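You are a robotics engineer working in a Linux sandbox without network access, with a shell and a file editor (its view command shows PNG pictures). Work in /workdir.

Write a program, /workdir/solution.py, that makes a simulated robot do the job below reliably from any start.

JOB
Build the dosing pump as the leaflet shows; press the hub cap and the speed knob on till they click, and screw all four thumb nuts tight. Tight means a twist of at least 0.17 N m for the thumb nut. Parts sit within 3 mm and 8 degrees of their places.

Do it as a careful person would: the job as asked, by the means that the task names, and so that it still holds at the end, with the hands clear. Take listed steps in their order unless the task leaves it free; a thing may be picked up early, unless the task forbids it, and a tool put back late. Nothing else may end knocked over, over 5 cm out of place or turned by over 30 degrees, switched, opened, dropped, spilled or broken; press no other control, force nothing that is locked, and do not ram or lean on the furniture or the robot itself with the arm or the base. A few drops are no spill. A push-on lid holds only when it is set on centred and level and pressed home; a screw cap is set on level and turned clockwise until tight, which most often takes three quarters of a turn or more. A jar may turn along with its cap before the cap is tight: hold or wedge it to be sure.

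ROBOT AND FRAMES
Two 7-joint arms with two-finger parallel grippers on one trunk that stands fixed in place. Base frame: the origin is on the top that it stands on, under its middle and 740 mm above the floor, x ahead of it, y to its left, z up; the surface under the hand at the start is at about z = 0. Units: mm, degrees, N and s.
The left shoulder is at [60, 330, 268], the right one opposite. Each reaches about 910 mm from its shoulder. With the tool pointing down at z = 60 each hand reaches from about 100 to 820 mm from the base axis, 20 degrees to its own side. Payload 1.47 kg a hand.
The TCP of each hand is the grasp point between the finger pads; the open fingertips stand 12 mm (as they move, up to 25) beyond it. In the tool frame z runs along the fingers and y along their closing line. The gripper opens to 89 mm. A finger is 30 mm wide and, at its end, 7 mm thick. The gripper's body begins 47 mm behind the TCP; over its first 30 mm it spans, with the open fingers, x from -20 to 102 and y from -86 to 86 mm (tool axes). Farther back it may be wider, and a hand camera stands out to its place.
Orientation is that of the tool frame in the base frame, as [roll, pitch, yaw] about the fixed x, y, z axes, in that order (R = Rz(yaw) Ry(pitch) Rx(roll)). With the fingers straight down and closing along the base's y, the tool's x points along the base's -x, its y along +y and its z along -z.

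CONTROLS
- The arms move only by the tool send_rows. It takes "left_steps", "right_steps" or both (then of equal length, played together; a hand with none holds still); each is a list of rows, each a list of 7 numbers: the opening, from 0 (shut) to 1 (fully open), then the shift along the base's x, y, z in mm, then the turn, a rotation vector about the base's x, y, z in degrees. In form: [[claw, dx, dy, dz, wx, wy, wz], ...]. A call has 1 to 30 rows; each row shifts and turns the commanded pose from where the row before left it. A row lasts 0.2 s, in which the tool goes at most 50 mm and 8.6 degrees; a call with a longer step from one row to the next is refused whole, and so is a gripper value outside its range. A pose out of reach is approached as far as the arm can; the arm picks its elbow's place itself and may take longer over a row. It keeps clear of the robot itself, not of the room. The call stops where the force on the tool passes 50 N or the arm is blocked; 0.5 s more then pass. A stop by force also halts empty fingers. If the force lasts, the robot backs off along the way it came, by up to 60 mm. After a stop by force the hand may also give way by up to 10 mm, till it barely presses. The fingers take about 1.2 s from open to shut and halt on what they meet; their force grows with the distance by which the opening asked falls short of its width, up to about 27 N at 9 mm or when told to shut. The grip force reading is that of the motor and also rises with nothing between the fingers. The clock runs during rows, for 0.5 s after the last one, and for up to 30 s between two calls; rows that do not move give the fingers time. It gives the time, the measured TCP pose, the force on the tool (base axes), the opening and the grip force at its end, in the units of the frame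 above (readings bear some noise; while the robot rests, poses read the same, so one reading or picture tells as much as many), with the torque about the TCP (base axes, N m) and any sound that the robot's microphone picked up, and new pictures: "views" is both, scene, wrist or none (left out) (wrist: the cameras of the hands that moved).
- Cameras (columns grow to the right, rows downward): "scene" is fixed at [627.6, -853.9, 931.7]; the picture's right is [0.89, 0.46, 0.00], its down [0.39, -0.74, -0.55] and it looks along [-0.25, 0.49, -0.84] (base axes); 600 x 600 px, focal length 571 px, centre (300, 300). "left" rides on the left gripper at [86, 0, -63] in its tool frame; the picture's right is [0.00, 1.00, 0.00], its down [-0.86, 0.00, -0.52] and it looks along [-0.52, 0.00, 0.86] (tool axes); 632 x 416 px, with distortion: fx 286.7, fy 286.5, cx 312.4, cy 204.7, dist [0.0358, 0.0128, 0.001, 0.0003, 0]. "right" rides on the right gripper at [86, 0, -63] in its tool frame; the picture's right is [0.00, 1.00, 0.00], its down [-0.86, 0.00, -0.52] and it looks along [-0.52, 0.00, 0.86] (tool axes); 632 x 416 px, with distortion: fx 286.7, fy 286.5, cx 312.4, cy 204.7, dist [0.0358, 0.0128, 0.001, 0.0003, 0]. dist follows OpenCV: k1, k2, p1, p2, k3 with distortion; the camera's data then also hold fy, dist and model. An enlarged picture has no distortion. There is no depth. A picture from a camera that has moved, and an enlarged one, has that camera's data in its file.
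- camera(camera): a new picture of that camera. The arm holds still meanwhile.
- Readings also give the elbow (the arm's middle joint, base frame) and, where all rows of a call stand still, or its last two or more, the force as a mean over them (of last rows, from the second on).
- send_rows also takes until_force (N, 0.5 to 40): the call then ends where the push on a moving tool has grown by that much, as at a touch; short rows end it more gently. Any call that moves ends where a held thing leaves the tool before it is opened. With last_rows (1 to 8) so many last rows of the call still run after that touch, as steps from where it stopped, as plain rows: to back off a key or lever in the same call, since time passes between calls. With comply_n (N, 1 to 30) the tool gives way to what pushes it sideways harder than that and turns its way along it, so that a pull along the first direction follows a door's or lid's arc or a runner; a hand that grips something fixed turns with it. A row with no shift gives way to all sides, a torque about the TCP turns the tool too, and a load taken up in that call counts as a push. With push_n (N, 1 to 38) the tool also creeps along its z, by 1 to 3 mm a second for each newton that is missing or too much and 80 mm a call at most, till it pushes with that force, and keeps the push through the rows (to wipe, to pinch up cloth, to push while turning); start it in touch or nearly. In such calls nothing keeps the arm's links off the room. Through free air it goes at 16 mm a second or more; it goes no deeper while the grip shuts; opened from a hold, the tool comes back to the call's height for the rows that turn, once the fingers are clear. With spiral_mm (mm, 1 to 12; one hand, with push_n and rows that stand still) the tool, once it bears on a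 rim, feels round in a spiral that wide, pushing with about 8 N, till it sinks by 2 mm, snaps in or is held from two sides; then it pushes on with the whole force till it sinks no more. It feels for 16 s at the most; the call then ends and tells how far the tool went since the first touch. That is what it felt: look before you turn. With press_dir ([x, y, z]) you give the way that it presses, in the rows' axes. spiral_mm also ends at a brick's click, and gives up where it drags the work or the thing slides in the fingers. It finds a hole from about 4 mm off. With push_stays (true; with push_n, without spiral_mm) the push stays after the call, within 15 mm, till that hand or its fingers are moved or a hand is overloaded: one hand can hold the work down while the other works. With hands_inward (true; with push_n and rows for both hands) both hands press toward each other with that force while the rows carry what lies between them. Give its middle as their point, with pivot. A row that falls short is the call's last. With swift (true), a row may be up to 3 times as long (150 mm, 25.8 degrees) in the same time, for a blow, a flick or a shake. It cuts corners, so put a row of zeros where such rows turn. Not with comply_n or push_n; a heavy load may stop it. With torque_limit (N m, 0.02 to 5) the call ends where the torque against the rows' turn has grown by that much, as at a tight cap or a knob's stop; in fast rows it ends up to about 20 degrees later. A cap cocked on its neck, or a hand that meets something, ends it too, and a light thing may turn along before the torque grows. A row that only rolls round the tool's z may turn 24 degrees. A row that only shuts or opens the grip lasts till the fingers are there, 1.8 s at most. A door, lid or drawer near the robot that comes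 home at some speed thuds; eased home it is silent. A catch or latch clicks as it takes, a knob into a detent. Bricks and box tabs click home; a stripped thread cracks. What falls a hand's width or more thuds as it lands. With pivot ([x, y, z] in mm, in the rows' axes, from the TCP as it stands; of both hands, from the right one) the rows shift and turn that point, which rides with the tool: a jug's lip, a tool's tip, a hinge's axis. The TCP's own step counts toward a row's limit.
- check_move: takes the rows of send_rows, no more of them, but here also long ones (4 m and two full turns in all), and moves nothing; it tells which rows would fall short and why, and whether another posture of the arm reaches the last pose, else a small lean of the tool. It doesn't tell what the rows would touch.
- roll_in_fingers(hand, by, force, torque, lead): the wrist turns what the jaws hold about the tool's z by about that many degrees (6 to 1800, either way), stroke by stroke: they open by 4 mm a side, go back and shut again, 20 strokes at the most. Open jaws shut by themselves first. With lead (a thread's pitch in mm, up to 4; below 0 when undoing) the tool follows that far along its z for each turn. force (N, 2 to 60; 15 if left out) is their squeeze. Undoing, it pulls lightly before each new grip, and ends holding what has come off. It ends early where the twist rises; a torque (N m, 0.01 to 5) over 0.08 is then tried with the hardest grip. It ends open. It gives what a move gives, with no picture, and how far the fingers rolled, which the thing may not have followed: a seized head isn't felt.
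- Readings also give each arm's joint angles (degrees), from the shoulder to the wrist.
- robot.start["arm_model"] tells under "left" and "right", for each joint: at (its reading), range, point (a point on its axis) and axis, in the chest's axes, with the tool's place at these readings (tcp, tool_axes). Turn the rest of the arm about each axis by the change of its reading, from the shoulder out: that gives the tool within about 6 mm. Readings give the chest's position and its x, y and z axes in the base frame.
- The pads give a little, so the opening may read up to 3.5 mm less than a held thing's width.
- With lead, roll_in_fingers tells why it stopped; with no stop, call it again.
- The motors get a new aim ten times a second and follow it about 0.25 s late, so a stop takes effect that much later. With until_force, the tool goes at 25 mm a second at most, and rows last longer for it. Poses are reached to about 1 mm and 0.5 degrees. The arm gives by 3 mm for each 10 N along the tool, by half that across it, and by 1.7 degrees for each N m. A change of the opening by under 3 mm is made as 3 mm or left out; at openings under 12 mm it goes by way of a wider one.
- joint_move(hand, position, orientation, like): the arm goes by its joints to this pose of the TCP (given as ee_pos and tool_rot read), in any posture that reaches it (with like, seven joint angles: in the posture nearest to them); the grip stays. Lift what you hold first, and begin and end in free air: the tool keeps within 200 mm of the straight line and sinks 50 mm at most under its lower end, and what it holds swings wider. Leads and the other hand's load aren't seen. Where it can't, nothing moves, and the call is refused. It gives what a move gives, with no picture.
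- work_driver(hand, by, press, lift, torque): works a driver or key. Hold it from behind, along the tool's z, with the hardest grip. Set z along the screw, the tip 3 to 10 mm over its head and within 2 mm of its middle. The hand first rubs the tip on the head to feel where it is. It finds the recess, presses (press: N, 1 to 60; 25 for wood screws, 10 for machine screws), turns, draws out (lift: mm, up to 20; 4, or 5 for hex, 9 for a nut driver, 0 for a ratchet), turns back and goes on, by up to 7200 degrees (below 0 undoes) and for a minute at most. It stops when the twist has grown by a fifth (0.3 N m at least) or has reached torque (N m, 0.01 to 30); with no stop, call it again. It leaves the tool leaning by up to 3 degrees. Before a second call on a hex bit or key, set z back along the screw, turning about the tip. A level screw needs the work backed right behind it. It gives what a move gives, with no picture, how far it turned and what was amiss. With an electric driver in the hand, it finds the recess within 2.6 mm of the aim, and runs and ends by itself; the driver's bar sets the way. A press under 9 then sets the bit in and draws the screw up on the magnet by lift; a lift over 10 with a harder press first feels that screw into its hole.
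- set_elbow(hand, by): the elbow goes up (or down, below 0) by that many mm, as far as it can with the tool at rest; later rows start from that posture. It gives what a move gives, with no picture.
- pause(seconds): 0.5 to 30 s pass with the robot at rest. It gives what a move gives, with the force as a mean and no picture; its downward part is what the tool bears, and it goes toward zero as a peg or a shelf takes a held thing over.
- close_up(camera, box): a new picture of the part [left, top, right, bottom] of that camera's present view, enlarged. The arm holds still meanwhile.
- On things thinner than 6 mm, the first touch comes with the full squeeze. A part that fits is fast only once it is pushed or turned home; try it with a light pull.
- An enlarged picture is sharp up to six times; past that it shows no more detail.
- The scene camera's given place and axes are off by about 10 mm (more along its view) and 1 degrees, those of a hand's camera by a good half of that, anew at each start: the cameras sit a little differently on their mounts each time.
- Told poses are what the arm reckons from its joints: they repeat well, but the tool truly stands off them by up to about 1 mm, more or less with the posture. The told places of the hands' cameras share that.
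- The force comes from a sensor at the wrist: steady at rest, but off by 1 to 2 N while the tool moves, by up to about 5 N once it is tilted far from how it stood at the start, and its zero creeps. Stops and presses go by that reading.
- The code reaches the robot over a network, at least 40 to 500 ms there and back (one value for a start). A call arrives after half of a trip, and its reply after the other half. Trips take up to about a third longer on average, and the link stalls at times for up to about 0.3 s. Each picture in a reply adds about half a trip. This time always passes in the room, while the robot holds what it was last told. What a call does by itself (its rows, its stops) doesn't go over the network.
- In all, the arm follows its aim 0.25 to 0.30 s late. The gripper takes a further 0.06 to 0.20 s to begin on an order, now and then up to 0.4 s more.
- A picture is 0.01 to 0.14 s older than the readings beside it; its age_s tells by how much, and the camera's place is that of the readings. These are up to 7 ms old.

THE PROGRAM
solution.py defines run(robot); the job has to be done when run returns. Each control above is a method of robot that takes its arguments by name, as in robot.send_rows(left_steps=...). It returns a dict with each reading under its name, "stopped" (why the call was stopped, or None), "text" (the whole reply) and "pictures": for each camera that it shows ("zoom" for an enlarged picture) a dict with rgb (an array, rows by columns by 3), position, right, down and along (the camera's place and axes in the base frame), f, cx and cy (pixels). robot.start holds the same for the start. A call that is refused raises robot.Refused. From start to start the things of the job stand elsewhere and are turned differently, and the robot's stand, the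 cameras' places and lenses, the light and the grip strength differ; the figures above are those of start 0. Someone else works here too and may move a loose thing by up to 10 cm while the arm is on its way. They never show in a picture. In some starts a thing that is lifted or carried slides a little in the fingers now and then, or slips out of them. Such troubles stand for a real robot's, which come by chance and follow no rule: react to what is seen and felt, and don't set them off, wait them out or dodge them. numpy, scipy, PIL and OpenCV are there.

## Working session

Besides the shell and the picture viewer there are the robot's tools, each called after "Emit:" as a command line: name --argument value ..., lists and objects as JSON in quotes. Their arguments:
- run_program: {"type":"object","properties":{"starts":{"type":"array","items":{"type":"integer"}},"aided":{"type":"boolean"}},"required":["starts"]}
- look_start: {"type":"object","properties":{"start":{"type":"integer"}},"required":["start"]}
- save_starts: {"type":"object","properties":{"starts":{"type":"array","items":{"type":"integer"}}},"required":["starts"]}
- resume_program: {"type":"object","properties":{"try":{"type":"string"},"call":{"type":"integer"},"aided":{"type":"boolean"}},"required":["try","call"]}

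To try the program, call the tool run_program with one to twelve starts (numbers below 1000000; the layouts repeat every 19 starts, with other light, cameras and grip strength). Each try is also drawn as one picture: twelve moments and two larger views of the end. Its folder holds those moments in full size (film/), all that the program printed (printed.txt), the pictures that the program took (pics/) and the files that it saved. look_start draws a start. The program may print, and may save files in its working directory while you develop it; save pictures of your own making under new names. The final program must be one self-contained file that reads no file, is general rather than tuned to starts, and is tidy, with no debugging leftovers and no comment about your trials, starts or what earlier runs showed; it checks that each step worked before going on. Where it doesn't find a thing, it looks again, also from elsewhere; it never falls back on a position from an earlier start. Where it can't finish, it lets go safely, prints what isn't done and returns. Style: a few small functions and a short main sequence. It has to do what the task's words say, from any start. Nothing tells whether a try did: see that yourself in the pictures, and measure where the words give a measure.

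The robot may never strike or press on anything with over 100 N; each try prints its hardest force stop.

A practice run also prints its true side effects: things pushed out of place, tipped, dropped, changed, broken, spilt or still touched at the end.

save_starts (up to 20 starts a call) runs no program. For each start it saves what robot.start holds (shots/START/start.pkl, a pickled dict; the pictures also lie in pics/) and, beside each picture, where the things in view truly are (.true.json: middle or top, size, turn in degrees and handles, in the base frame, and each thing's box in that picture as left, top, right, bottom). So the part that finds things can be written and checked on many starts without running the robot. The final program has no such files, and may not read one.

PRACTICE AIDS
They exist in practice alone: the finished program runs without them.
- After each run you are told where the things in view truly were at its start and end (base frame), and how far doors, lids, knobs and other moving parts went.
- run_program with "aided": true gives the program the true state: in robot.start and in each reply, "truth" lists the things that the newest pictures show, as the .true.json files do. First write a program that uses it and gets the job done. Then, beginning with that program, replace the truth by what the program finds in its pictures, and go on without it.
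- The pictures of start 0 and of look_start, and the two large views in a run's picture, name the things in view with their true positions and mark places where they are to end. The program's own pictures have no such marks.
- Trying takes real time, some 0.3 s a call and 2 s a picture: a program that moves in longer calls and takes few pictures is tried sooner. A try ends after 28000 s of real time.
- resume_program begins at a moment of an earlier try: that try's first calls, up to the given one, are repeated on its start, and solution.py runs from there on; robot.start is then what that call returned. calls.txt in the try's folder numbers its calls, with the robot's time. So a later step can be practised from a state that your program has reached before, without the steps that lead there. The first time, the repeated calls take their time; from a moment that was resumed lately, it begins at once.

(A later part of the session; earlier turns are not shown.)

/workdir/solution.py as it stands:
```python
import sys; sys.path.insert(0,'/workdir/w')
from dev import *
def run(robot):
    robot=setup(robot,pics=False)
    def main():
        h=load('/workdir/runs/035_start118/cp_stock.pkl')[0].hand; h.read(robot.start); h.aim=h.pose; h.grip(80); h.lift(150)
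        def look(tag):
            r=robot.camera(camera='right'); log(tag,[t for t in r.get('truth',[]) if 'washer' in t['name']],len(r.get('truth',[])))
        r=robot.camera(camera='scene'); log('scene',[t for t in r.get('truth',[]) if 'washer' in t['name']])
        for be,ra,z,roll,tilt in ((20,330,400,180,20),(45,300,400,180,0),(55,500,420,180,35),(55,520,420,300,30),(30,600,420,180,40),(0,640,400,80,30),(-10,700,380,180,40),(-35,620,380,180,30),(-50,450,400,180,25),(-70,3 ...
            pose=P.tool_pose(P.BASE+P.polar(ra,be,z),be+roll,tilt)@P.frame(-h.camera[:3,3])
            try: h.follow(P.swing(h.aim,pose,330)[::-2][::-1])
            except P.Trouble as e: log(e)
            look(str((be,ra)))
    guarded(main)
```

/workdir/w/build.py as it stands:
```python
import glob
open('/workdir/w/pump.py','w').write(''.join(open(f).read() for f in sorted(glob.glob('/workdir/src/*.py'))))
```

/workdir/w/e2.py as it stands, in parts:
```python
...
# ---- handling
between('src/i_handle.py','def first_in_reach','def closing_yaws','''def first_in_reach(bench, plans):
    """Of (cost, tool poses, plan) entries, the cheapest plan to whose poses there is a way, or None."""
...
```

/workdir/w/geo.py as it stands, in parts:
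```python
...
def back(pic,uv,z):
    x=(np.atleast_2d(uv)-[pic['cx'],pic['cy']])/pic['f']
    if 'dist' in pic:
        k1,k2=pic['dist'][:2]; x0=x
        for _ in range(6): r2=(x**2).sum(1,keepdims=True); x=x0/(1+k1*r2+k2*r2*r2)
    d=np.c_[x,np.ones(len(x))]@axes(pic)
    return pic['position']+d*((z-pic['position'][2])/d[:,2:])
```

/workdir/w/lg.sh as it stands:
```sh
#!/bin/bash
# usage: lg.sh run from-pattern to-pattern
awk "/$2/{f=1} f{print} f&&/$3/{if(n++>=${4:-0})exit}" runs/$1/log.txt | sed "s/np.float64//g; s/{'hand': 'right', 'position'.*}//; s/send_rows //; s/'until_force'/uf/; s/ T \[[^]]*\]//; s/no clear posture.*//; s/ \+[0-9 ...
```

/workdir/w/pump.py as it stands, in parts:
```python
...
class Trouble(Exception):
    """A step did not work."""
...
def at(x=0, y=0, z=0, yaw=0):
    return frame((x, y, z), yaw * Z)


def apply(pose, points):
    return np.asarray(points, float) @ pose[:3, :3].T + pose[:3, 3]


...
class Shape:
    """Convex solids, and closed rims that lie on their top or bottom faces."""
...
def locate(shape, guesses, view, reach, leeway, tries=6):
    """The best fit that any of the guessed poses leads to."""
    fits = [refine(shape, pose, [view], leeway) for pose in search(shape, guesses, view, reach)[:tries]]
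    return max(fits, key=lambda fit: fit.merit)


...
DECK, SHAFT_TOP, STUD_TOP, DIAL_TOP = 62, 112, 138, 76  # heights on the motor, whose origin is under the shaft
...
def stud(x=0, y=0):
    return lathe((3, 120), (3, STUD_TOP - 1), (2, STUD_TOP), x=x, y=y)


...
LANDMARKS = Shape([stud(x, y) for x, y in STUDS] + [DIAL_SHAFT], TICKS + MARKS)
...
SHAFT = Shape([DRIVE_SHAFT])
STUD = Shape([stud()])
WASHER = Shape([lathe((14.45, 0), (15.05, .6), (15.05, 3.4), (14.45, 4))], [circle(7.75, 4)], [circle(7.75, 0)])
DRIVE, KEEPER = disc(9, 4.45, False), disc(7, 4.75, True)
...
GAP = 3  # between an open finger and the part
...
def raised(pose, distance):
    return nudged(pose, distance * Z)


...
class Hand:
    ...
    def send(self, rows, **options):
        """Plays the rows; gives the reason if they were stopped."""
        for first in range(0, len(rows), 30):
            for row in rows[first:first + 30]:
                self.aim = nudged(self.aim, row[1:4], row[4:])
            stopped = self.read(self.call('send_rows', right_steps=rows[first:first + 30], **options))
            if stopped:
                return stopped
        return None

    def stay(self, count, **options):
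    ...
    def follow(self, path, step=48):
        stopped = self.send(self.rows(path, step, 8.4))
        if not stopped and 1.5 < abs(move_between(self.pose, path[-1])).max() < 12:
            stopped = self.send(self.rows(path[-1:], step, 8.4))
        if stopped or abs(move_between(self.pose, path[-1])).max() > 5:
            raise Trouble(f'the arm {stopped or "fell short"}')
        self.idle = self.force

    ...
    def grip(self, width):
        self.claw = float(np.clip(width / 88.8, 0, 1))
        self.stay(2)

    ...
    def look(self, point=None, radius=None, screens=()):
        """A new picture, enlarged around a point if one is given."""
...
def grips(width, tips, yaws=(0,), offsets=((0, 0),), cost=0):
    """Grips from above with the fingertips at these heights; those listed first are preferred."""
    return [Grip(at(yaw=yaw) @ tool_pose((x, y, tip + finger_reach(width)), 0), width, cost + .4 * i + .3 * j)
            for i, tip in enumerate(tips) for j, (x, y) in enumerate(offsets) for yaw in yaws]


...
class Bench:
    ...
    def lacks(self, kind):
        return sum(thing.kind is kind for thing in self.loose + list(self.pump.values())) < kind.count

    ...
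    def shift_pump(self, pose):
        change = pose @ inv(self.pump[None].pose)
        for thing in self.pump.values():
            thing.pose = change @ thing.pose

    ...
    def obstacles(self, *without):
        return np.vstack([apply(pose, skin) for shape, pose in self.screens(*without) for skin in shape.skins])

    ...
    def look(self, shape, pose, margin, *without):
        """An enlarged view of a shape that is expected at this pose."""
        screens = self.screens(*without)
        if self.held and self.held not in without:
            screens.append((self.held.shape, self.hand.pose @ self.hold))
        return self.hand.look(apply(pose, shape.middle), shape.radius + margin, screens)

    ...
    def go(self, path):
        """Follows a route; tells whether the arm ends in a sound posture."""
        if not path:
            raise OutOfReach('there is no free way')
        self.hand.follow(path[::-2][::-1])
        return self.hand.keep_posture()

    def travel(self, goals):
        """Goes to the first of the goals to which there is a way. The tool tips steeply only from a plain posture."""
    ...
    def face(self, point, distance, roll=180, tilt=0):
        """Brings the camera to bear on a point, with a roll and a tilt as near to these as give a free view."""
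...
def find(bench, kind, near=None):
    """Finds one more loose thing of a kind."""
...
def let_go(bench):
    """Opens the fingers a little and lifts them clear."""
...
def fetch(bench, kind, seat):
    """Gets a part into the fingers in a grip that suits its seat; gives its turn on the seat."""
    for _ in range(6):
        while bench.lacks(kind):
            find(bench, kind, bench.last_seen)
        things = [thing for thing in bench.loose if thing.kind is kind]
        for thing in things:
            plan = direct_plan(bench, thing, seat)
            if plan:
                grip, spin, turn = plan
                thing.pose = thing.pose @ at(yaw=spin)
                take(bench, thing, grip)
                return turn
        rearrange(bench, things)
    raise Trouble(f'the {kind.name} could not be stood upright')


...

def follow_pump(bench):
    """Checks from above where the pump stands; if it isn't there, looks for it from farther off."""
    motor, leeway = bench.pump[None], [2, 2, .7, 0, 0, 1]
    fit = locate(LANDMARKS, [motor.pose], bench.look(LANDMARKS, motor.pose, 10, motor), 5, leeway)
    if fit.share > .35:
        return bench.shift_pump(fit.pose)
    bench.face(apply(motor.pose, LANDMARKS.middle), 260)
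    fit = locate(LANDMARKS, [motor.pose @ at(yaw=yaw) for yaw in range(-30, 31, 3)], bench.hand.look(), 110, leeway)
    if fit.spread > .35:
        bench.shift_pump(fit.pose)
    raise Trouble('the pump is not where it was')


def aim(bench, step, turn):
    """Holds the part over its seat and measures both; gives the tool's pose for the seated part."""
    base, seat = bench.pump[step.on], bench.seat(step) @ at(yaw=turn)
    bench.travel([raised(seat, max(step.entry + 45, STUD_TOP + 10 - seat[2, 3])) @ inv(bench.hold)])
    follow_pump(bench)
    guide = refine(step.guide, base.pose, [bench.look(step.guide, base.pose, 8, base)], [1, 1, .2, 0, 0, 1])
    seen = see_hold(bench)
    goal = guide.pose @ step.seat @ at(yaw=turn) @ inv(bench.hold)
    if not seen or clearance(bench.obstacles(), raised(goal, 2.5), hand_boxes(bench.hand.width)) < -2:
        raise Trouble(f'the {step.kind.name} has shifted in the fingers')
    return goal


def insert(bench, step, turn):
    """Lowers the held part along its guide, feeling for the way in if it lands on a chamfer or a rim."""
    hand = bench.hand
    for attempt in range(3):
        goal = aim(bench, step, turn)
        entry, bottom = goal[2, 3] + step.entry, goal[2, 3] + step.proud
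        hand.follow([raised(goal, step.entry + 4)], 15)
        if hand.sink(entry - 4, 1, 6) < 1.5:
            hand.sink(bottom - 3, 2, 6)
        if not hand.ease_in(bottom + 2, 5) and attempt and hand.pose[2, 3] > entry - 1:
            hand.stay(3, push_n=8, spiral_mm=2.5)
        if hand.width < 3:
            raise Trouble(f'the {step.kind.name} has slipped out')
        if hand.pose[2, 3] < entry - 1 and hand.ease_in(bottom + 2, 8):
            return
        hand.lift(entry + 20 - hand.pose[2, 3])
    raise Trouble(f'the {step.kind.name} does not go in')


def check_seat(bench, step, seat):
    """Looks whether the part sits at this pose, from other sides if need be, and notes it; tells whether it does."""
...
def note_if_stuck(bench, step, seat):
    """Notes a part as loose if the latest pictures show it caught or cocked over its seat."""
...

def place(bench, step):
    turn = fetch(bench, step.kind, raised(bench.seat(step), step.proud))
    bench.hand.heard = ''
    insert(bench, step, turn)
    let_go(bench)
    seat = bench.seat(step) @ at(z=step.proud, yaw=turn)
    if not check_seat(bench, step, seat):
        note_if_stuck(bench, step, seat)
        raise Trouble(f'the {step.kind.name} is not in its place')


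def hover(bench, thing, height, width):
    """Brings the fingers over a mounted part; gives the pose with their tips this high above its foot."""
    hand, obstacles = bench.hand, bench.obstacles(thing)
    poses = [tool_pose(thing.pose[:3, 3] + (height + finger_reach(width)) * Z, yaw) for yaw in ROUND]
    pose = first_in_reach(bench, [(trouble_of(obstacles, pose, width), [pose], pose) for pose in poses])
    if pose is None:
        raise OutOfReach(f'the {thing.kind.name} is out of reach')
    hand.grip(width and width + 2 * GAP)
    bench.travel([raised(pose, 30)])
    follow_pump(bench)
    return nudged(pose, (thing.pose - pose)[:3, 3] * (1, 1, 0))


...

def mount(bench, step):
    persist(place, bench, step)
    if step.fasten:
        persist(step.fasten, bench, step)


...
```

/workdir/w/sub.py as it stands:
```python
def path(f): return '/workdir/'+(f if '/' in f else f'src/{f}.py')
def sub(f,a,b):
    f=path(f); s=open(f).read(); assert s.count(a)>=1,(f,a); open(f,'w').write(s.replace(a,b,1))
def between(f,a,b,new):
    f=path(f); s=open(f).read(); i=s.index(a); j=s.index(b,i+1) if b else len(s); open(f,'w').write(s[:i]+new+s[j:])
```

```bash
cd /workdir && cat w/sub.py; cat > /tmp/e1.py <<'E'
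import sys; sys.path.insert(0,'/workdir/w')
from sub import *
between('j_build','def follow_pump(bench):','def aim(bench','''def see_pump(bench, reach):
    """Measures where the pump stands, up to this far from where it was; tells whether it was seen."""
    motor = bench.pump[None]
    guesses = [motor.pose @ at(yaw=yaw) for yaw in range(-30, 31, 3) if abs(yaw) < reach / 3]
    fit = locate(LANDMARKS, guesses, bench.look(LANDMARKS, motor.pose, reach + 5, motor), reach, [2, 2, .7, 0, 0, 1])
    if fit.spread > .38:
        bench.shift_pump(fit.pose)
    return fit.spread > .38


def follow_pump(bench):
    """Checks from above where the pump stands; if it doesn't show, looks from farther off and comes back."""
    motor = bench.pump[None]
    over = inv(motor.pose) @ bench.hand.aim
    if not see_pump(bench, 5):
        for distance, reach in ((260, 110), (170, 5)):
            bench.face(apply(motor.pose, LANDMARKS.middle), distance)
            if not see_pump(bench, reach):
                raise Trouble('the pump is not where it was')
        bench.travel([motor.pose @ over])


''')
sub('j_build','''    base, seat = bench.pump[step.on], bench.seat(step) @ at(yaw=turn)
    bench.travel([raised(seat, max(step.entry + 45, STUD_TOP + 10 - seat[2, 3])) @ inv(bench.hold)])
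''','''    base, seat = bench.pump[step.on], bench.seat(step) @ at(yaw=turn)
    bench.travel([raised(seat, max(step.entry + 45, STUD_TOP + 10 - seat[2, 3])) @ inv(bench.hold)])
''')
sub('j_build','''        if hand.width < 3:
            raise Trouble(f'the {step.kind.name} has slipped out')
''','')
sub('e_hand','''            if stopped:
                return stopped
        return None
''','''            if stopped and 'left the tool' in stopped:
                raise Trouble('the part has slipped out of the fingers')
            if stopped:
                return stopped
        return None
''')
between('j_build','def place(bench, step):','def hover(','''def fell_into_place(bench, step):
    """Looks for a part that left the fingers over its seat; tells whether it sits there."""
    seat = raised(bench.seat(step), step.proud)
    if not bench.lacks(step.kind) or bench.last_seen is None or norm((bench.last_seen - seat[:3, 3])[:2]) > 50:
        return False
    bench.face(apply(seat, step.kind.shape.middle), 60 + step.kind.shape.radius)
    if check_seat(bench, step, seat):
        return True
    note_if_stuck(bench, step, seat)
    return False


def place(bench, step):
    if not fell_into_place(bench, step):
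        insert(bench, step, fetch(bench, step.kind, raised(bench.seat(step), step.proud)))
        let_go(bench)
        if not check_seat(bench, step, raised(bench.seat(step), step.proud)):
            raise Trouble(f'the {step.kind.name} is not in its place')


''')
sub('j_build','''def mount(bench, step):
''','''def mount(bench, step):
    bench.last_seen, bench.hand.heard = None, ''
''')
sub('j_build','''    hand, obstacles = bench.hand, bench.obstacles(thing)
    poses = [tool''','''    obstacles = bench.obstacles(thing)
    bench.hand.grip(width and width + 2 * GAP)
    poses = [tool''')
sub('j_build','''    hand.grip(width and width + 2 * GAP)
    bench.travel([raised(pose, 30)])''','''    bench.travel([raised(pose, 30)])''')
sub('i_handle','''            find(bench, kind, bench.last_seen)
        things = [''','''            find(bench, kind, bench.last_seen)
        bench.hand.grip(kind.grips[0].width + 2 * GAP)
        things = [''')
sub('g_bench','''        self.hand.follow(path[::-2][::-1])
        return''','''        self.hand.follow(path[::-2][::-1], 25 if self.held else 48)
        return''')
sub('c_models','''STUD = Shape([stud()])
''','')
E
python3 /tmp/e1.py && python3 w/build.py && grep -n "STUD\b" w/pump.py; grep -n "def grip" -A4 w/pump.py
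```

```text
def path(f): return '/workdir/'+(f if '/' in f else f'src/{f}.py')
def sub(f,a,b):
    f=path(f); s=open(f).read(); assert s.count(a)>=1,(f,a); open(f,'w').write(s.replace(a,b,1))
def between(f,a,b,new):
    f=path(f); s=open(f).read(); i=s.index(a); j=s.index(b,i+1) if b else len(s); open(f,'w').write(s[:i]+new+s[j:])
745:    def grip(self, width):
746-        self.claw = float(np.clip(width / 88.8, 0, 1))
747-        self.stay(2)
748-
749-    def roll(self, turns, torque):
--
824:def grips(width, tips, yaws=(0,), offsets=((0, 0),), cost=0):
825-    """Grips from above with the fingertips at these heights; those listed first are preferred."""
826-    return [Grip(at(yaw=yaw) @ tool_pose((x, y, tip + finger_reach(width)), 0), width, cost + .4 * i + .3 * j)
827-            for i, tip in enumerate(tips) for j, (x, y) in enumerate(offsets) for yaw in yaws]
828-
```

```bash
cd /workdir && python3 w/full.py measure && python3 -c "
import sys; sys.path.insert(0,'w'); import pump; print('ok')"
```

```text
ok
```

Emit:
run_program --starts '[135,137,140,142]'

```text
start 135: the program ran to its end; ended at 925 s after 498 calls; force stops 0; side effects: none; picture: runs/038_start135/film.png
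truly, at the start (base frame, mm): pump motor middle [280.0, -396.0, 69.0], turned -134.0 degrees; thrust washer middle [280.0, -187.0, 22.0], turned -50.0 degrees; drive disc middle [186.0, -77.0, 25.0], turned -50.0 degrees; roller middle [185.0, -294.0, 22.0], turned -101.0 degrees; roller middle [215.0, -262.0, 22.0], turned 162.0 degrees; roller middle [238.0, 29.0, 10.0], turned 17.0 degrees; keeper disc middle [234.0, -134.0, 24.0], turned -50.0 degrees; track housing middle [491.0, -372.0, 28.0], turned 43.0 degrees; inlet fitting middle [464.0, -615.0, 15.0], turned 76.0 degrees; outlet fitting middle [776.0, -582.0, 15.0], turned 40.0 degrees; pump cover middle [659.0, -483.0, 30.0], turned -46.0 degrees; hub cap middle [-12.0, -260.0, 7.0], turned 131.0 degrees; speed knob middle [139.0, 59.0, 9.0], turned 171.0 degrees; thumb nut middle [427.0, -259.0, 8.0], turned -24.0 degrees; thumb nut middle [415.0, -508.0, 8.0], turned 49.0 degrees; thumb nut middle [645.0, -608.0, 20.0], turned -135.0 degrees
truly, at the end (base frame, mm): pump motor middle [280.0, -396.0, 69.0], turned -134.0 degrees; thrust washer middle [301.0, -374.0, 64.0], turned 28.0 degrees; drive disc middle [302.0, -375.0, 70.0], turned -135.0 degrees; roller pin middle [316.0, -389.0, 87.0], turned -154.0 degrees; roller pin middle [307.0, -354.0, 87.0], turned -19.0 degrees; roller middle [307.0, -354.0, 85.0], turned -167.0 degrees; roller pin middle [281.0, -380.0, 87.0], turned 175.0 degrees; keeper disc middle [302.0, -374.0, 98.0], turned -134.0 degrees; track housing middle [491.0, -372.0, 28.0], turned 43.0 degrees; inlet fitting middle [464.0, -615.0, 15.0], turned 76.0 degrees; outlet fitting middle [776.0, -582.0, 15.0], turned 40.0 degrees; pump cover middle [659.0, -483.0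, 30.0], turned -46.0 degrees; hub cap middle [-12.0, -260.0, 7.0], turned 131.0 degrees; speed knob middle [139.0, 59.0, 9.0], turned 171.0 degrees; thumb nut middle [427.0, -259.0, 8.0], turned -24.0 degrees; thumb nut middle [415.0, -508.0, 8.0], turned 49.0 degrees
Trying again, since the hub cap cannot be gripped where it lies.
Trying again, since the hub cap cannot be gripped where it lies.
Trying again, since the hub cap cannot be gripped where it lies.
Trying again, since the hub cap cannot be gripped where it lies.
Trying again, since the hub cap cannot be gripped where it lies.
Stopped, since the hub cap cannot be gripped where it lies. Not done: hub cap, track housing, inlet fitting, outlet fitting, cover, thumb nut, thumb nut, thumb nut, thumb nut, speed knob

start 137: the program ran to its end; ended at 1483 s after 738 calls; force stops 0; side effects: none; picture: runs/038_start137/film.png
truly, at the start (base frame, mm): pump motor middle [261.0, -340.0, 69.0], turned 35.0 degrees; thrust washer middle [255.0, -122.0, 22.0], turned -46.0 degrees; drive disc middle [155.0, -17.0, 25.0], turned -46.0 degrees; roller pin middle [105.0, -65.0, 22.0], turned -46.0 degrees; roller middle [302.0, -15.0, 10.0], turned 16.0 degrees; roller pin middle [139.0, -101.0, 22.0], turned -46.0 degrees; roller middle [284.0, 26.0, 10.0], turned 76.0 degrees; roller pin middle [174.0, -138.0, 22.0], turned -46.0 degrees; roller middle [75.0, -216.0, 10.0], turned 63.0 degrees; keeper disc middle [207.0, -71.0, 24.0], turned -46.0 degrees; track housing middle [446.0, -232.0, 28.0], turned -38.0 degrees; inlet fitting middle [603.0, -547.0, 27.0], turned -134.0 degrees; outlet fitting middle [735.0, -585.0, 15.0], turned -135.0 degrees; pump cover middle [653.0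, -438.0, 30.0], turned -46.0 degrees; hub cap middle [398.0, -140.0, 7.0], turned 66.0 degrees; speed knob middle [138.0, -254.0, 9.0], turned 48.0 degrees
truly, at the end (base frame, mm): pump motor middle [261.0, -340.0, 69.0], turned 35.0 degrees; drive disc middle [237.0, -357.0, 70.0], turned -84.0 degrees; roller middle [228.0, -377.0, 85.0], turned 23.0 degrees; roller pin middle [228.0, -377.0, 87.0], turned -29.0 degrees; roller pin middle [258.0, -355.0, 87.0], turned -115.0 degrees; keeper disc middle [237.0, -357.0, 98.0], turned 155.0 degrees; track housing middle [237.0, -357.0, 90.0], turned 35.0 degrees; inlet fitting middle [256.0, -415.0, 102.0], turned 35.0 degrees; outlet fitting middle [285.0, -395.0, 102.0], turned 35.0 degrees; pump cover middle [236.0, -357.0, 128.0], turned -55.0 degrees; hub cap middle [237.0, -357.0, 110.0], turned 86.0 degrees; speed knob middle [138.0, -254.0, 9.0], turned 48.0 degrees; thumb nut middle [227.0, -413.0, 131.0], turned 107.0 degrees; thumb nut middle [511.0, -639.0, 8.0], turned 96.0 degrees; thumb nut middle [181.0, -347.0, 137.0], turned -119.0 degrees; thumb nut middle [246.0, -301.0, 131.0], turned 136.0 degrees
Trying again, since the pump is not where it was.
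Trying again, since something is in the way of the thumb nut.
Trying again, since something is in the way of the thumb nut.
Trying again, since something is in the way of the thumb nut.
Trying again, since something is in the way of the thumb nut.
Stopped, since something is in the way of the thumb nut. Not done: thumb nut, thumb nut, speed knob

start 140: the program ran to its end; ended at 1266 s after 933 calls; force stops 0; side effects: none; picture: runs/038_start140/film.png
truly, at the start (base frame, mm): pump motor middle [387.0, -298.0, 69.0], turned 139.0 degrees; thrust washer middle [276.0, -120.0, 22.0], turned -45.0 degrees; drive disc middle [173.0, -18.0, 25.0], turned -45.0 degrees; roller pin middle [124.0, -67.0, 22.0], turned -45.0 degrees; roller middle [261.0, -173.0, 22.0], turned 92.0 degrees; roller pin middle [159.0, -102.0, 22.0], turned -45.0 degrees; roller middle [39.0, -155.0, 10.0], turned 134.0 degrees; roller pin middle [194.0, -138.0, 22.0], turned -45.0 degrees; roller middle [322.0, -69.0, 10.0], turned 2.0 degrees; keeper disc middle [226.0, -71.0, 24.0], turned -45.0 degrees; track housing middle [219.0, -385.0, 28.0], turned -107.0 degrees; inlet fitting middle [558.0, -361.0, 15.0], turned -92.0 degrees; outlet fitting middle [720.0, -407.0, 15.0], turned -42.0 degrees; pump cover middle [631.0, -461.0, 30.0], turned -44.0 degrees; hub cap middle [252.0, -1.0, 7.0], turned 144.0 degrees; speed knob middle [127.0, -264.0, 9.0], turned 162.0 degrees
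truly, at the end (base frame, mm): pump motor middle [387.0, -298.0, 69.0], turned 139.0 degrees; thrust washer middle [410.0, -317.0, 64.0], turned 169.0 degrees; drive disc middle [410.0, -317.0, 70.0], turned -102.0 degrees; roller pin middle [396.0, -333.0, 87.0], turned -12.0 degrees; roller middle [431.0, -322.0, 85.0], turned 35.0 degrees; roller pin middle [431.0, -322.0, 87.0], turned -177.0 degrees; roller middle [404.0, -297.0, 85.0], turned -132.0 degrees; roller pin middle [404.0, -297.0, 87.0], turned -177.0 degrees; roller middle [396.0, -333.0, 85.0], turned 66.0 degrees; keeper disc middle [410.0, -318.0, 98.0], turned -101.0 degrees; track housing middle [409.0, -317.0, 90.0], turned 140.0 degrees; inlet fitting middle [461.0, -284.0, 102.0], turned 140.0 degrees; outlet fitting middle [435.0, -261.0, 102.0], turned 140.0 degrees; pump cover middle [409.0, -318.0, 128.0], turned -41.0 degrees; hub cap middle [410.0, -318.0, 110.0], turned -46.0 degrees; speed knob middle [127.0, -264.0, 9.0], turned 162.0 degrees
Trying again, since something is in the way of the thumb nut.
Trying again, since something is in the way of the thumb nut.
Trying again, since something is in the way of the thumb nut.
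Trying again, since something is in the way of the thumb nut.
Trying again, since something is in the way of the thumb nut.
Stopped, since something is in the way of the thumb nut. Not done: thumb nut, thumb nut, speed knob

start 142: the program ran to its end; ended at 1719 s after 970 calls; force stops 0; side effects: none; picture: runs/038_start142/film.png
truly, at the start (base frame, mm): pump motor middle [274.0, -403.0, 69.0], turned 23.0 degrees; thrust washer middle [276.0, -120.0, 22.0], turned -45.0 degrees; drive disc middle [173.0, -18.0, 25.0], turned -45.0 degrees; roller pin middle [124.0, -67.0, 22.0], turned -45.0 degrees; roller middle [280.0, 7.0, 10.0], turned -24.0 degrees; roller pin middle [159.0, -102.0, 22.0], turned -45.0 degrees; roller middle [313.0, -44.0, 10.0], turned -134.0 degrees; roller pin middle [194.0, -138.0, 22.0], turned -45.0 degrees; roller middle [85.0, -195.0, 10.0], turned -81.0 degrees; keeper disc middle [226.0, -71.0, 24.0], turned -45.0 degrees; track housing middle [511.0, -319.0, 28.0], turned 71.0 degrees; inlet fitting middle [722.0, -569.0, 15.0], turned 26.0 degrees; outlet fitting middle [782.0, -479.0, 9.0], turned -63.0 degrees; pump cover middle [635.0, -458.0, 30.0], turned -45.0 degrees; speed knob middle [375.0, -124.0, 9.0], turned -127.0 degrees; thumb nut middle [554.0, -585.0, 20.0], turned 12.0 degrees
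truly, at the end (base frame, mm): pump motor middle [274.0, -403.0, 69.0], turned 23.0 degrees; drive disc middle [247.0, -415.0, 70.0], turned 144.0 degrees; roller pin middle [238.0, -396.0, 87.0], turned -125.0 degrees; roller middle [280.0, 7.0, 10.0], turned -24.0 degrees; roller pin middle [235.0, -432.0, 87.0], turned -52.0 degrees; roller middle [313.0, -44.0, 10.0], turned -134.0 degrees; roller pin middle [368.0, -594.0, 4.0], turned -42.0 degrees; roller middle [85.0, -195.0, 10.0], turned -81.0 degrees; keeper disc middle [227.0, -70.0, 24.0], turned -46.0 degrees; track housing middle [511.0, -319.0, 28.0], turned 71.0 degrees; inlet fitting middle [722.0, -569.0, 15.0], turned 26.0 degrees; outlet fitting middle [782.0, -479.0, 9.0], turned -63.0 degrees; pump cover middle [635.0, -458.0, 30.0], turned -45.0 degrees; hub cap middle [263.0, 64.0, 7.0], turned 13.0 degrees; speed knob middle [375.0, -124.0, 9.0], turned -127.0 degrees; thumb nut middle [554.0, -585.0, 20.0], turned 12.0 degrees
Trying again, since the part has slipped out of the fingers.
Trying again, since the roller pin is not where it was.
Trying again, since the roller pin was not gripped.
Trying again, since the roller pin is not where it was.
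Trying again, since the roller pin could not be stood upright.
Stopped, since the roller pin could not be stood upright. Not done: roller pin, roller, roller, roller, keeper disc, hub cap, track housing, inlet fitting, outlet fitting, cover, thumb nut, thumb nut, thumb nut, thumb nut, speed knob
```

```bash
cd /workdir; W=230 w/lg.sh 038_start135 "=== STEP 9" "Trying" | head -70
```

```text
[ 342   625s] === STEP 9 hub cap
[ 343   627s] direct hub cap (-12.1,-259.8,0.1 y-0.1 l0.0) None
[ 344   627s]   check: (row 18: the arm would meet the robot's body; short by 54.0 mm and 0.0 degrees; 
[ 345   627s]   check: (row 21: the arm would meet the robot's body; short by 54.0 mm and 0.0 degrees; 
[ 346   627s]   check: (row 19: the arm would meet the robot's body; short by 53.0 mm and 0.0 degrees; 
[ 347   627s]   check: (row 18: the arm would meet the robot's body; short by 49.0 mm and 0.0 degrees; 
[ 348   627s]   check: (row 21: the arm would meet the robot's body; short by 49.0 mm and 0.0 degrees; 
[ 349   627s]   check: (row 19: the arm would meet the robot's body; short by 49.0 mm and 0.0 degrees; 
[ 350   627s]   check: (row 24: the arm would meet the robot's body; short by 20.0 mm and 0.0 degrees; 
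[ 351   627s]   check: (row 26: the arm would meet the robot's body; short by 20.0 mm and 0.0 degrees; 
[ 352   627s]   check: (row 24: the arm would meet the robot's body; short by 20.0 mm and 0.0 degrees; 
[ 353   627s]   check: (row 24: the arm would meet the robot's body; short by 17.0 mm and 0.0 degrees; 
[ 354   627s]   check: (row 26: the arm would meet the robot's body; short by 17.0 mm and 0.0 degrees; 
[ 355   627s]   check: (row 24: the arm would meet the robot's body; short by 17.0 mm and 0.0 degrees; 
[ 355   627s] righting hub cap (-12.1,-259.8,0.1 y-0.1 l0.0) None
Trying again, since the hub cap cannot be gripped where it lies.
```

```bash
cd /workdir && W=200 w/lg.sh 038_start137 "=== STEP 16" "Trying" 2 | head -70; echo ......; W=200 w/lg.sh 038_start140 "=== STEP 16" "Trying" 1 | head -60
```

```text
[ 601  1289s] === STEP 16 thumb nut
[ 604  1290s] direct thumb nut (503.7,-431.8,1.4 y-0.4 l0.4) ('pick', '(507.2,-435.6,31.3 roll148 tilt-0.2 wr460)', 'turn', 135)
[ 607  1295s]   travel -> (507.4,-435.3,91.7 roll148 tilt-0.4 wr461) [-21.  10.   7. 129.  -2.  41.  33.]
[ 608  1295s]   fit#251 NUT (503.7,-432.2,1.4 y134.4 l0.4) d=[-0.07 -0.34  0.  ] t=[-0.    0.   -0.15] share=0.63 spread=0.62 len=206
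[ 610  1298s]   n=7 {uf: 6} [ 506.7 -435.8   31.1] w 31.3 F [ 0.  -0.3  0.4] 
[ 610  1298s]   feel left 0.5 off goal [-0.44  0.14 -0.22] [-0.01  0.22  0.17]
[ 612  1302s] taken w 23.1 hold [-4.73  0.   30.07] nominal [-5.    0.   29.99]
[ 614  1307s]   travel -> (186.3,-348.2,212.2 roll178 tilt0.2 wr127) [-10. -83.   2. 169.   1.  94.   0.]
[ 615  1307s]   fit#252 LANDMARKS (241.7,-358.0,-0.2 y35.2 l0.0) d=[ 4.42 -0.65 -0.07] t=[0.   0.   0.25] share=0.45 spread=0.35 len=54
[ 617  1311s]   travel -> (259.7,-341.5,359.7 roll180 tilt-0.1 wr201) [ -9. -54.   3. 136.   2.  98.  -3.]
[ 618  1311s]   fit#253 LANDMARKS (238.0,-357.3,-0.2 y34.9 l0.0) d=[-3.97 13.02  0.02] t=[ 0.    0.   29.96] share=0.49 spread=0.49 len=260
[ 620  1314s]   travel -> (260.2,-341.7,269.8 roll180 tilt0.0 wr201) [ -8. -59.   3. 153.   3.  86.  -3.]
[ 621  1314s]   fit#254 LANDMARKS (237.5,-356.9,-0.0 y35.1 l0.0) d=[-0.57  0.47  0.12] t=[0.   0.   0.24] share=0.58 spread=0.58 len=259
[ 623  1317s]   travel -> (186.3,-348.4,212.0 roll178 tilt0.2 wr127) [-10. -83.   1. 169.   1.  94.  -0.]
[ 624  1317s]   fit#255 guide16 (237.2,-357.3,-0.0 y35.1 l0.0) d=[-0.25 -0.34  0.  ] t=[0. 0. 0.] share=0.61 spread=0.51 len=45
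[ 625  1317s]   fit#256 NUT (180.6,-347.7,177.9 y170.1 l0.6) d=[ 1.74 -0.6  -0.97] t=[-0.09 -0.41 -0.02] share=0.72 spread=0.68 len=122
[ 625  1317s] hold [-5.86  0.3  34.04] axis [ -0.42  -0.02 -57.3 ] w 23.1
[ 625  1317s] aim (187.6,-348.3,157.0 roll178 tilt-0.4 wr131)
[ 627  1325s]   n=9 {uf: 6} [ 187.4 -348.7  168. ] w 23.1 F [ 0.3 -0.3  0.8] 
[ 627  1325s]   feel left 0.4 off goal [-0.16 -0.37 11.03] [-0.01 -0.09 -0.02]
[ 628  1327s]   n=4 {uf: 6} [ 187.1 -348.2  163.5] w 23.1 F [ 0.7 -0.8  1.1] stopped in row 4 TOUCH
[ 628  1327s]   feel left 3.3 off goal [-0.46  0.13  6.53] [-0.   -0.07 -0.02]
[ 631  1330s]   fit#257 NUT (181.8,-347.4,129.2 y35.1 l0.1) d=[ 0.03 -0.13 -0.02] t=[-0.03 -0.13 -0.03] share=0.64 spread=0.62 len=207
[ 635  1333s]   travel -> (182.1,-347.3,190.1 roll187 tilt-0.3 wr125) [-15. -86.   5. 173.   4.  94. -14.]
[ 636  1333s]   fit#258 LANDMARKS (232.3,-362.1,-0.0 y35.1 l0.0) d=[-5.18 -5.18  0.  ] t=[0. 0. 0.] share=0.00 spread=0.00 len=0
[ 638  1337s]   travel -> (259.9,-341.1,359.8 roll180 tilt-0.1 wr201) [-18. -54.   7. 136.   6.  98.  -9.]
[ 639  1337s]   fit#259 LANDMARKS (234.7,-352.6,-0.0 y31.7 l0.0) d=[-6.74 16.12  0.02] t=[ 0.    0.   26.61] share=0.55 spread=0.54 len=191
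[ 641  1340s]   travel -> (257.9,-338.7,269.8 roll180 tilt-0.2 wr199) [-16. -60.   8. 153.   8.  87. -10.]
[ 642  1340s]   fit#260 LANDMARKS (235.3,-353.9,0.0 y32.4 l0.0) d=[ 0.43 -0.97  0.07] t=[0.   0.   0.74] share=0.37 spread=0.37 len=213
Trying again, since the pump is not where it was.
[ 646  1346s]   joint_move n=0  [ 480.  -351.5  340.6] w 29.2 F [ 0.3 -0.5  0.5] J [ -4. -11.   1. 111.   0.  81.  -0.] 
[ 650  1351s]   travel -> (179.9,-339.6,189.8 roll140 tilt0.0 wr120) [-12. -88.   5. 173.   5.  95.  33.]
[ 651  1351s]   fit#261 LANDMARKS (234.1,-352.5,-0.0 y31.6 l0.0) d=[-0.51  0.07 -0.01] t=[ 0.    0.   -0.08] share=0.56 spread=0.54 len=115
[ 652  1353s]   n=6 {uf: 6} [ 179.1 -339.5  170.3] w 29.6 F [-0.1  0.   1.5] stopped in row 6 TOUCH
[ 652  1353s]   feel left 10.1 off goal [-0.03  0.07 10.05] [ 0.07 -0.07  0.  ]
Trying again, since something is in the way of the thumb nut.
[ 657  1361s]   joint_move n=0  [ 478.5 -366.6  339.6] w 29.6 F [-0.1 -0.2  1. ] J [ -1. -11.  -4. 111.  -1.  81.   1.] 
[ 661  1365s]   travel -> (179.5,-339.7,189.9 roll139 tilt0.2 wr119) [-10. -88.   4. 173.   4.  95.  35.]
[ 662  1365s]   fit#262 LANDMARKS (234.0,-352.2,-0.0 y31.6 l0.0) d=[-0.11  0.29 -0.01] t=[ 0.  0. -0.] share=0.55 spread=0.53 len=120
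[ 663  1368s]   n=6 {uf: 6} [ 179.9 -339.3  170. ] w 29.6 F [ 0.2 -1.   1.9] stopped in row 6 TOUCH
[ 663  1368s]   feel left 9.8 off goal [ 0.88 -0.03  9.76] [-0.28 -0.    0.4 ]
Trying again, since something is in the way of the thumb nut.
......
[ 704  1067s] === STEP 16 thumb nut
[ 706  1069s]   check: (row 8: the arm is stretched; short by 5.0 mm and 1.0 degrees; 
[ 707  1069s]   check: (row 8: the arm is stretched; short by 14.0 mm and 2.0 degrees; 
[ 708  1069s]   check: (row 8: the arm is stretched; short by 31.0 mm and 4.0 degrees; 
[ 709  1069s]   check: (row 8: the arm is stretched; short by 5.0 mm and 0.0 degrees; 
[ 710  1069s]   check: (row 8: the arm is stretched; short by 13.0 mm and 1.0 degrees; 
[ 711  1069s]   check: (row 8: the arm is stretched; short by 31.0 mm and 3.0 degrees; 
[ 712  1069s]   check: (row 8: the arm is stretched; short by 5.0 mm and 0.0 degrees; 
[ 713  1069s]   check: (row 8: the arm is stretched; short by 13.0 mm and 1.0 degrees; 
[ 714  1069s]   check: (row 8: the arm is stretched; short by 31.0 mm and 1.0 degrees; 
[ 715  1069s]   check: (row 8: the arm is stretched; short by 6.0 mm and 1.0 degrees; 
[ 716  1069s]   check: (row 8: the arm is stretched; short by 13.0 mm and 2.0 degrees; 
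[ 717  1069s]   check: (row 8: the arm is stretched; short by 32.0 mm and 5.0 degrees; 
[ 718  1069s]   check: (row 9: the arm is stretched; short by 10.0 mm and 1.0 degrees; 
[ 719  1069s]   check: (row 9: the arm is stretched; short by 23.0 mm and 3.0 degrees; 
[ 720  1069s]   check: (row 8: the arm is stretched; short by 4.0 mm and 0.0 degrees; 
[ 721  1069s]   check: (row 9: the arm is stretched; short by 6.0 mm and 0.0 degrees; 
[ 722  1069s]   check: (row 9: the arm is stretched; short by 19.0 mm and 0.0 degrees; 
[ 723  1069s]   check: (row 9: the arm is stretched; short by 32.0 mm and 0.0 degrees; 
[ 724  1069s]   check: (row 9: the arm is stretched; short by 7.0 mm and 0.0 degrees; 
[ 725  1069s]   check: (row 9: the arm is stretched; short by 19.0 mm and 1.0 degrees; 
[ 726  1069s]   check: (row 9: the arm is stretched; short by 33.0 mm and 1.0 degrees; 
[ 727  1069s]   check: (row 9: the arm is stretched; short by 11.0 mm and 1.0 degrees; 
[ 728  1069s]   check: (row 9: the arm is stretched; short by 22.0 mm and 2.0 degrees; 
[ 729  1069s]   check: (row 9: the arm is stretched; short by 34.0 mm and 3.0 degrees; 
[ 730  1069s]   check: (row 9: the arm is stretched; short by 10.0 mm and 1.0 degrees; 
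[ 731  1069s]   check: (row 9: the arm is stretched; short by 22.0 mm and 2.0 degrees; 
[ 732  1069s]   check: (row 8: the arm is stretched; short by 3.0 mm and 0.0 degrees; 
[ 733  1069s]   check: (row 9: the arm is stretched; short by 11.0 mm and 2.0 degrees; 
[ 734  1069s]   check: (row 9: the arm is stretched; short by 22.0 mm and 3.0 degrees; 
[ 735  1069s]   check: (row 8: the arm is stretched; short by 4.0 mm and 1.0 degrees; 
[ 736  1069s]   check: (row 9: the arm is stretched; short by 11.0 mm and 2.0 degrees; 
[ 737  1069s]   check: (row 9: the arm is stretched; short by 23.0 mm and 4.0 degrees; 
[ 738  1069s]   check: (row 8: the arm is stretched; short by 4.0 mm and 1.0 degrees; 
[ 739  1069s]   check: (row 9: the arm is stretched; short by 10.0 mm and 1.0 degrees; 
[ 740  1069s]   check: (row 9: the arm is stretched; short by 22.0 mm and 2.0 degrees; 
[ 741  1069s]   check: (row 8: the arm is stretched; short by 3.0 mm and 0.0 degrees; 
[ 742  1069s]   check: (row 11: the arm is stretched; short by 26.0 mm and 8.0 degrees; 
[ 743  1069s]   check: (row 10: the arm is stretched; short by 12.0 mm and 4.0 degrees; 
[ 744  1069s]   check: (row 10: the arm is stretched; short by 10.0 mm and 3.0 degrees; 
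[ 745  1069s]   check: (row 12: the arm is stretched; short by 25.0 mm and 9.0 degrees; 
[ 746  1069s]   check: (row 12: the arm is stretched; short by 25.0 mm and 9.0 degrees; 
[ 747  1069s]   check: (row 11: the arm is stretched; short by 25.0 mm and 9.0 degrees; 
[ 748  1069s]   check: (row 10: the arm is stretched; short by 11.0 mm and 3.0 degrees; 
[ 749  1069s]   check: (row 10: the arm is stretched; short by 31.0 mm and 8.0 degrees; 
[ 750  1069s]   check: (row 9: the arm is stretched; short by 8.0 mm and 2.0 degrees; 
[ 751  1069s]   check: (row 9: the arm is stretched; short by 12.0 mm and 3.0 degrees; 
[ 752  1069s]   check: (row 9: the arm is stretched; short by 24.0 mm and 5.0 degrees; 
[ 753  1069s]   check: (row 8: the arm is stretched; short by 5.0 mm and 1.0 degrees; 
[ 754  1069s]   check: (row 8: the arm is stretched; short by 7.0 mm and 1.0 degrees; 
[ 755  1069s]   check: (row 8: the arm is stretched; short by 14.0 mm and 3.0 degrees; 
[ 756  1069s]   check: (row 8: the arm is stretched; short by 31.0 mm and 7.0 degrees; 
[ 757  1069s]   check: (row 9: the arm is stretched; short by 11.0 mm and 2.0 degrees; 
[ 758  1069s]   check: (row 9: the arm is stretched; short by 23.0 mm and 3.0 degrees; 
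[ 759  1069s]   check: (row 8: the arm is stretched; short by 4.0 mm and 0.0 degrees; 
[ 759  1069s] direct thumb nut (773.7,-541.7,-0.2 y0.2 l0.0) None
[ 761  1069s] direct thumb nut (529.0,-659.5,-0.2 y-0.2 l0.0) ('pick', '(529.0,-659.5,29.8 roll260 tilt-0.0 wr573)', 'turn', 45)
[ 765  1080s]   travel -> (528.7,-658.5,88.4 roll260 tilt-0.2 wr572) [-21.  30. -16. 102.  10.  50. -86.]
[ 766  1080s]   fit#190 NUT (528.8,-659.2,-0.2 y-135.1 l0.0) d=[-0.24  0.32  0.  ] t=[0.   0.   0.02] share=0.81 spread=0.80 len=208
[ 768  1083s]   n=7 {uf: 6} [ 528.3 -658.    29.7] w 31.6 F [-0.2 -0.5 -0.6] 
```

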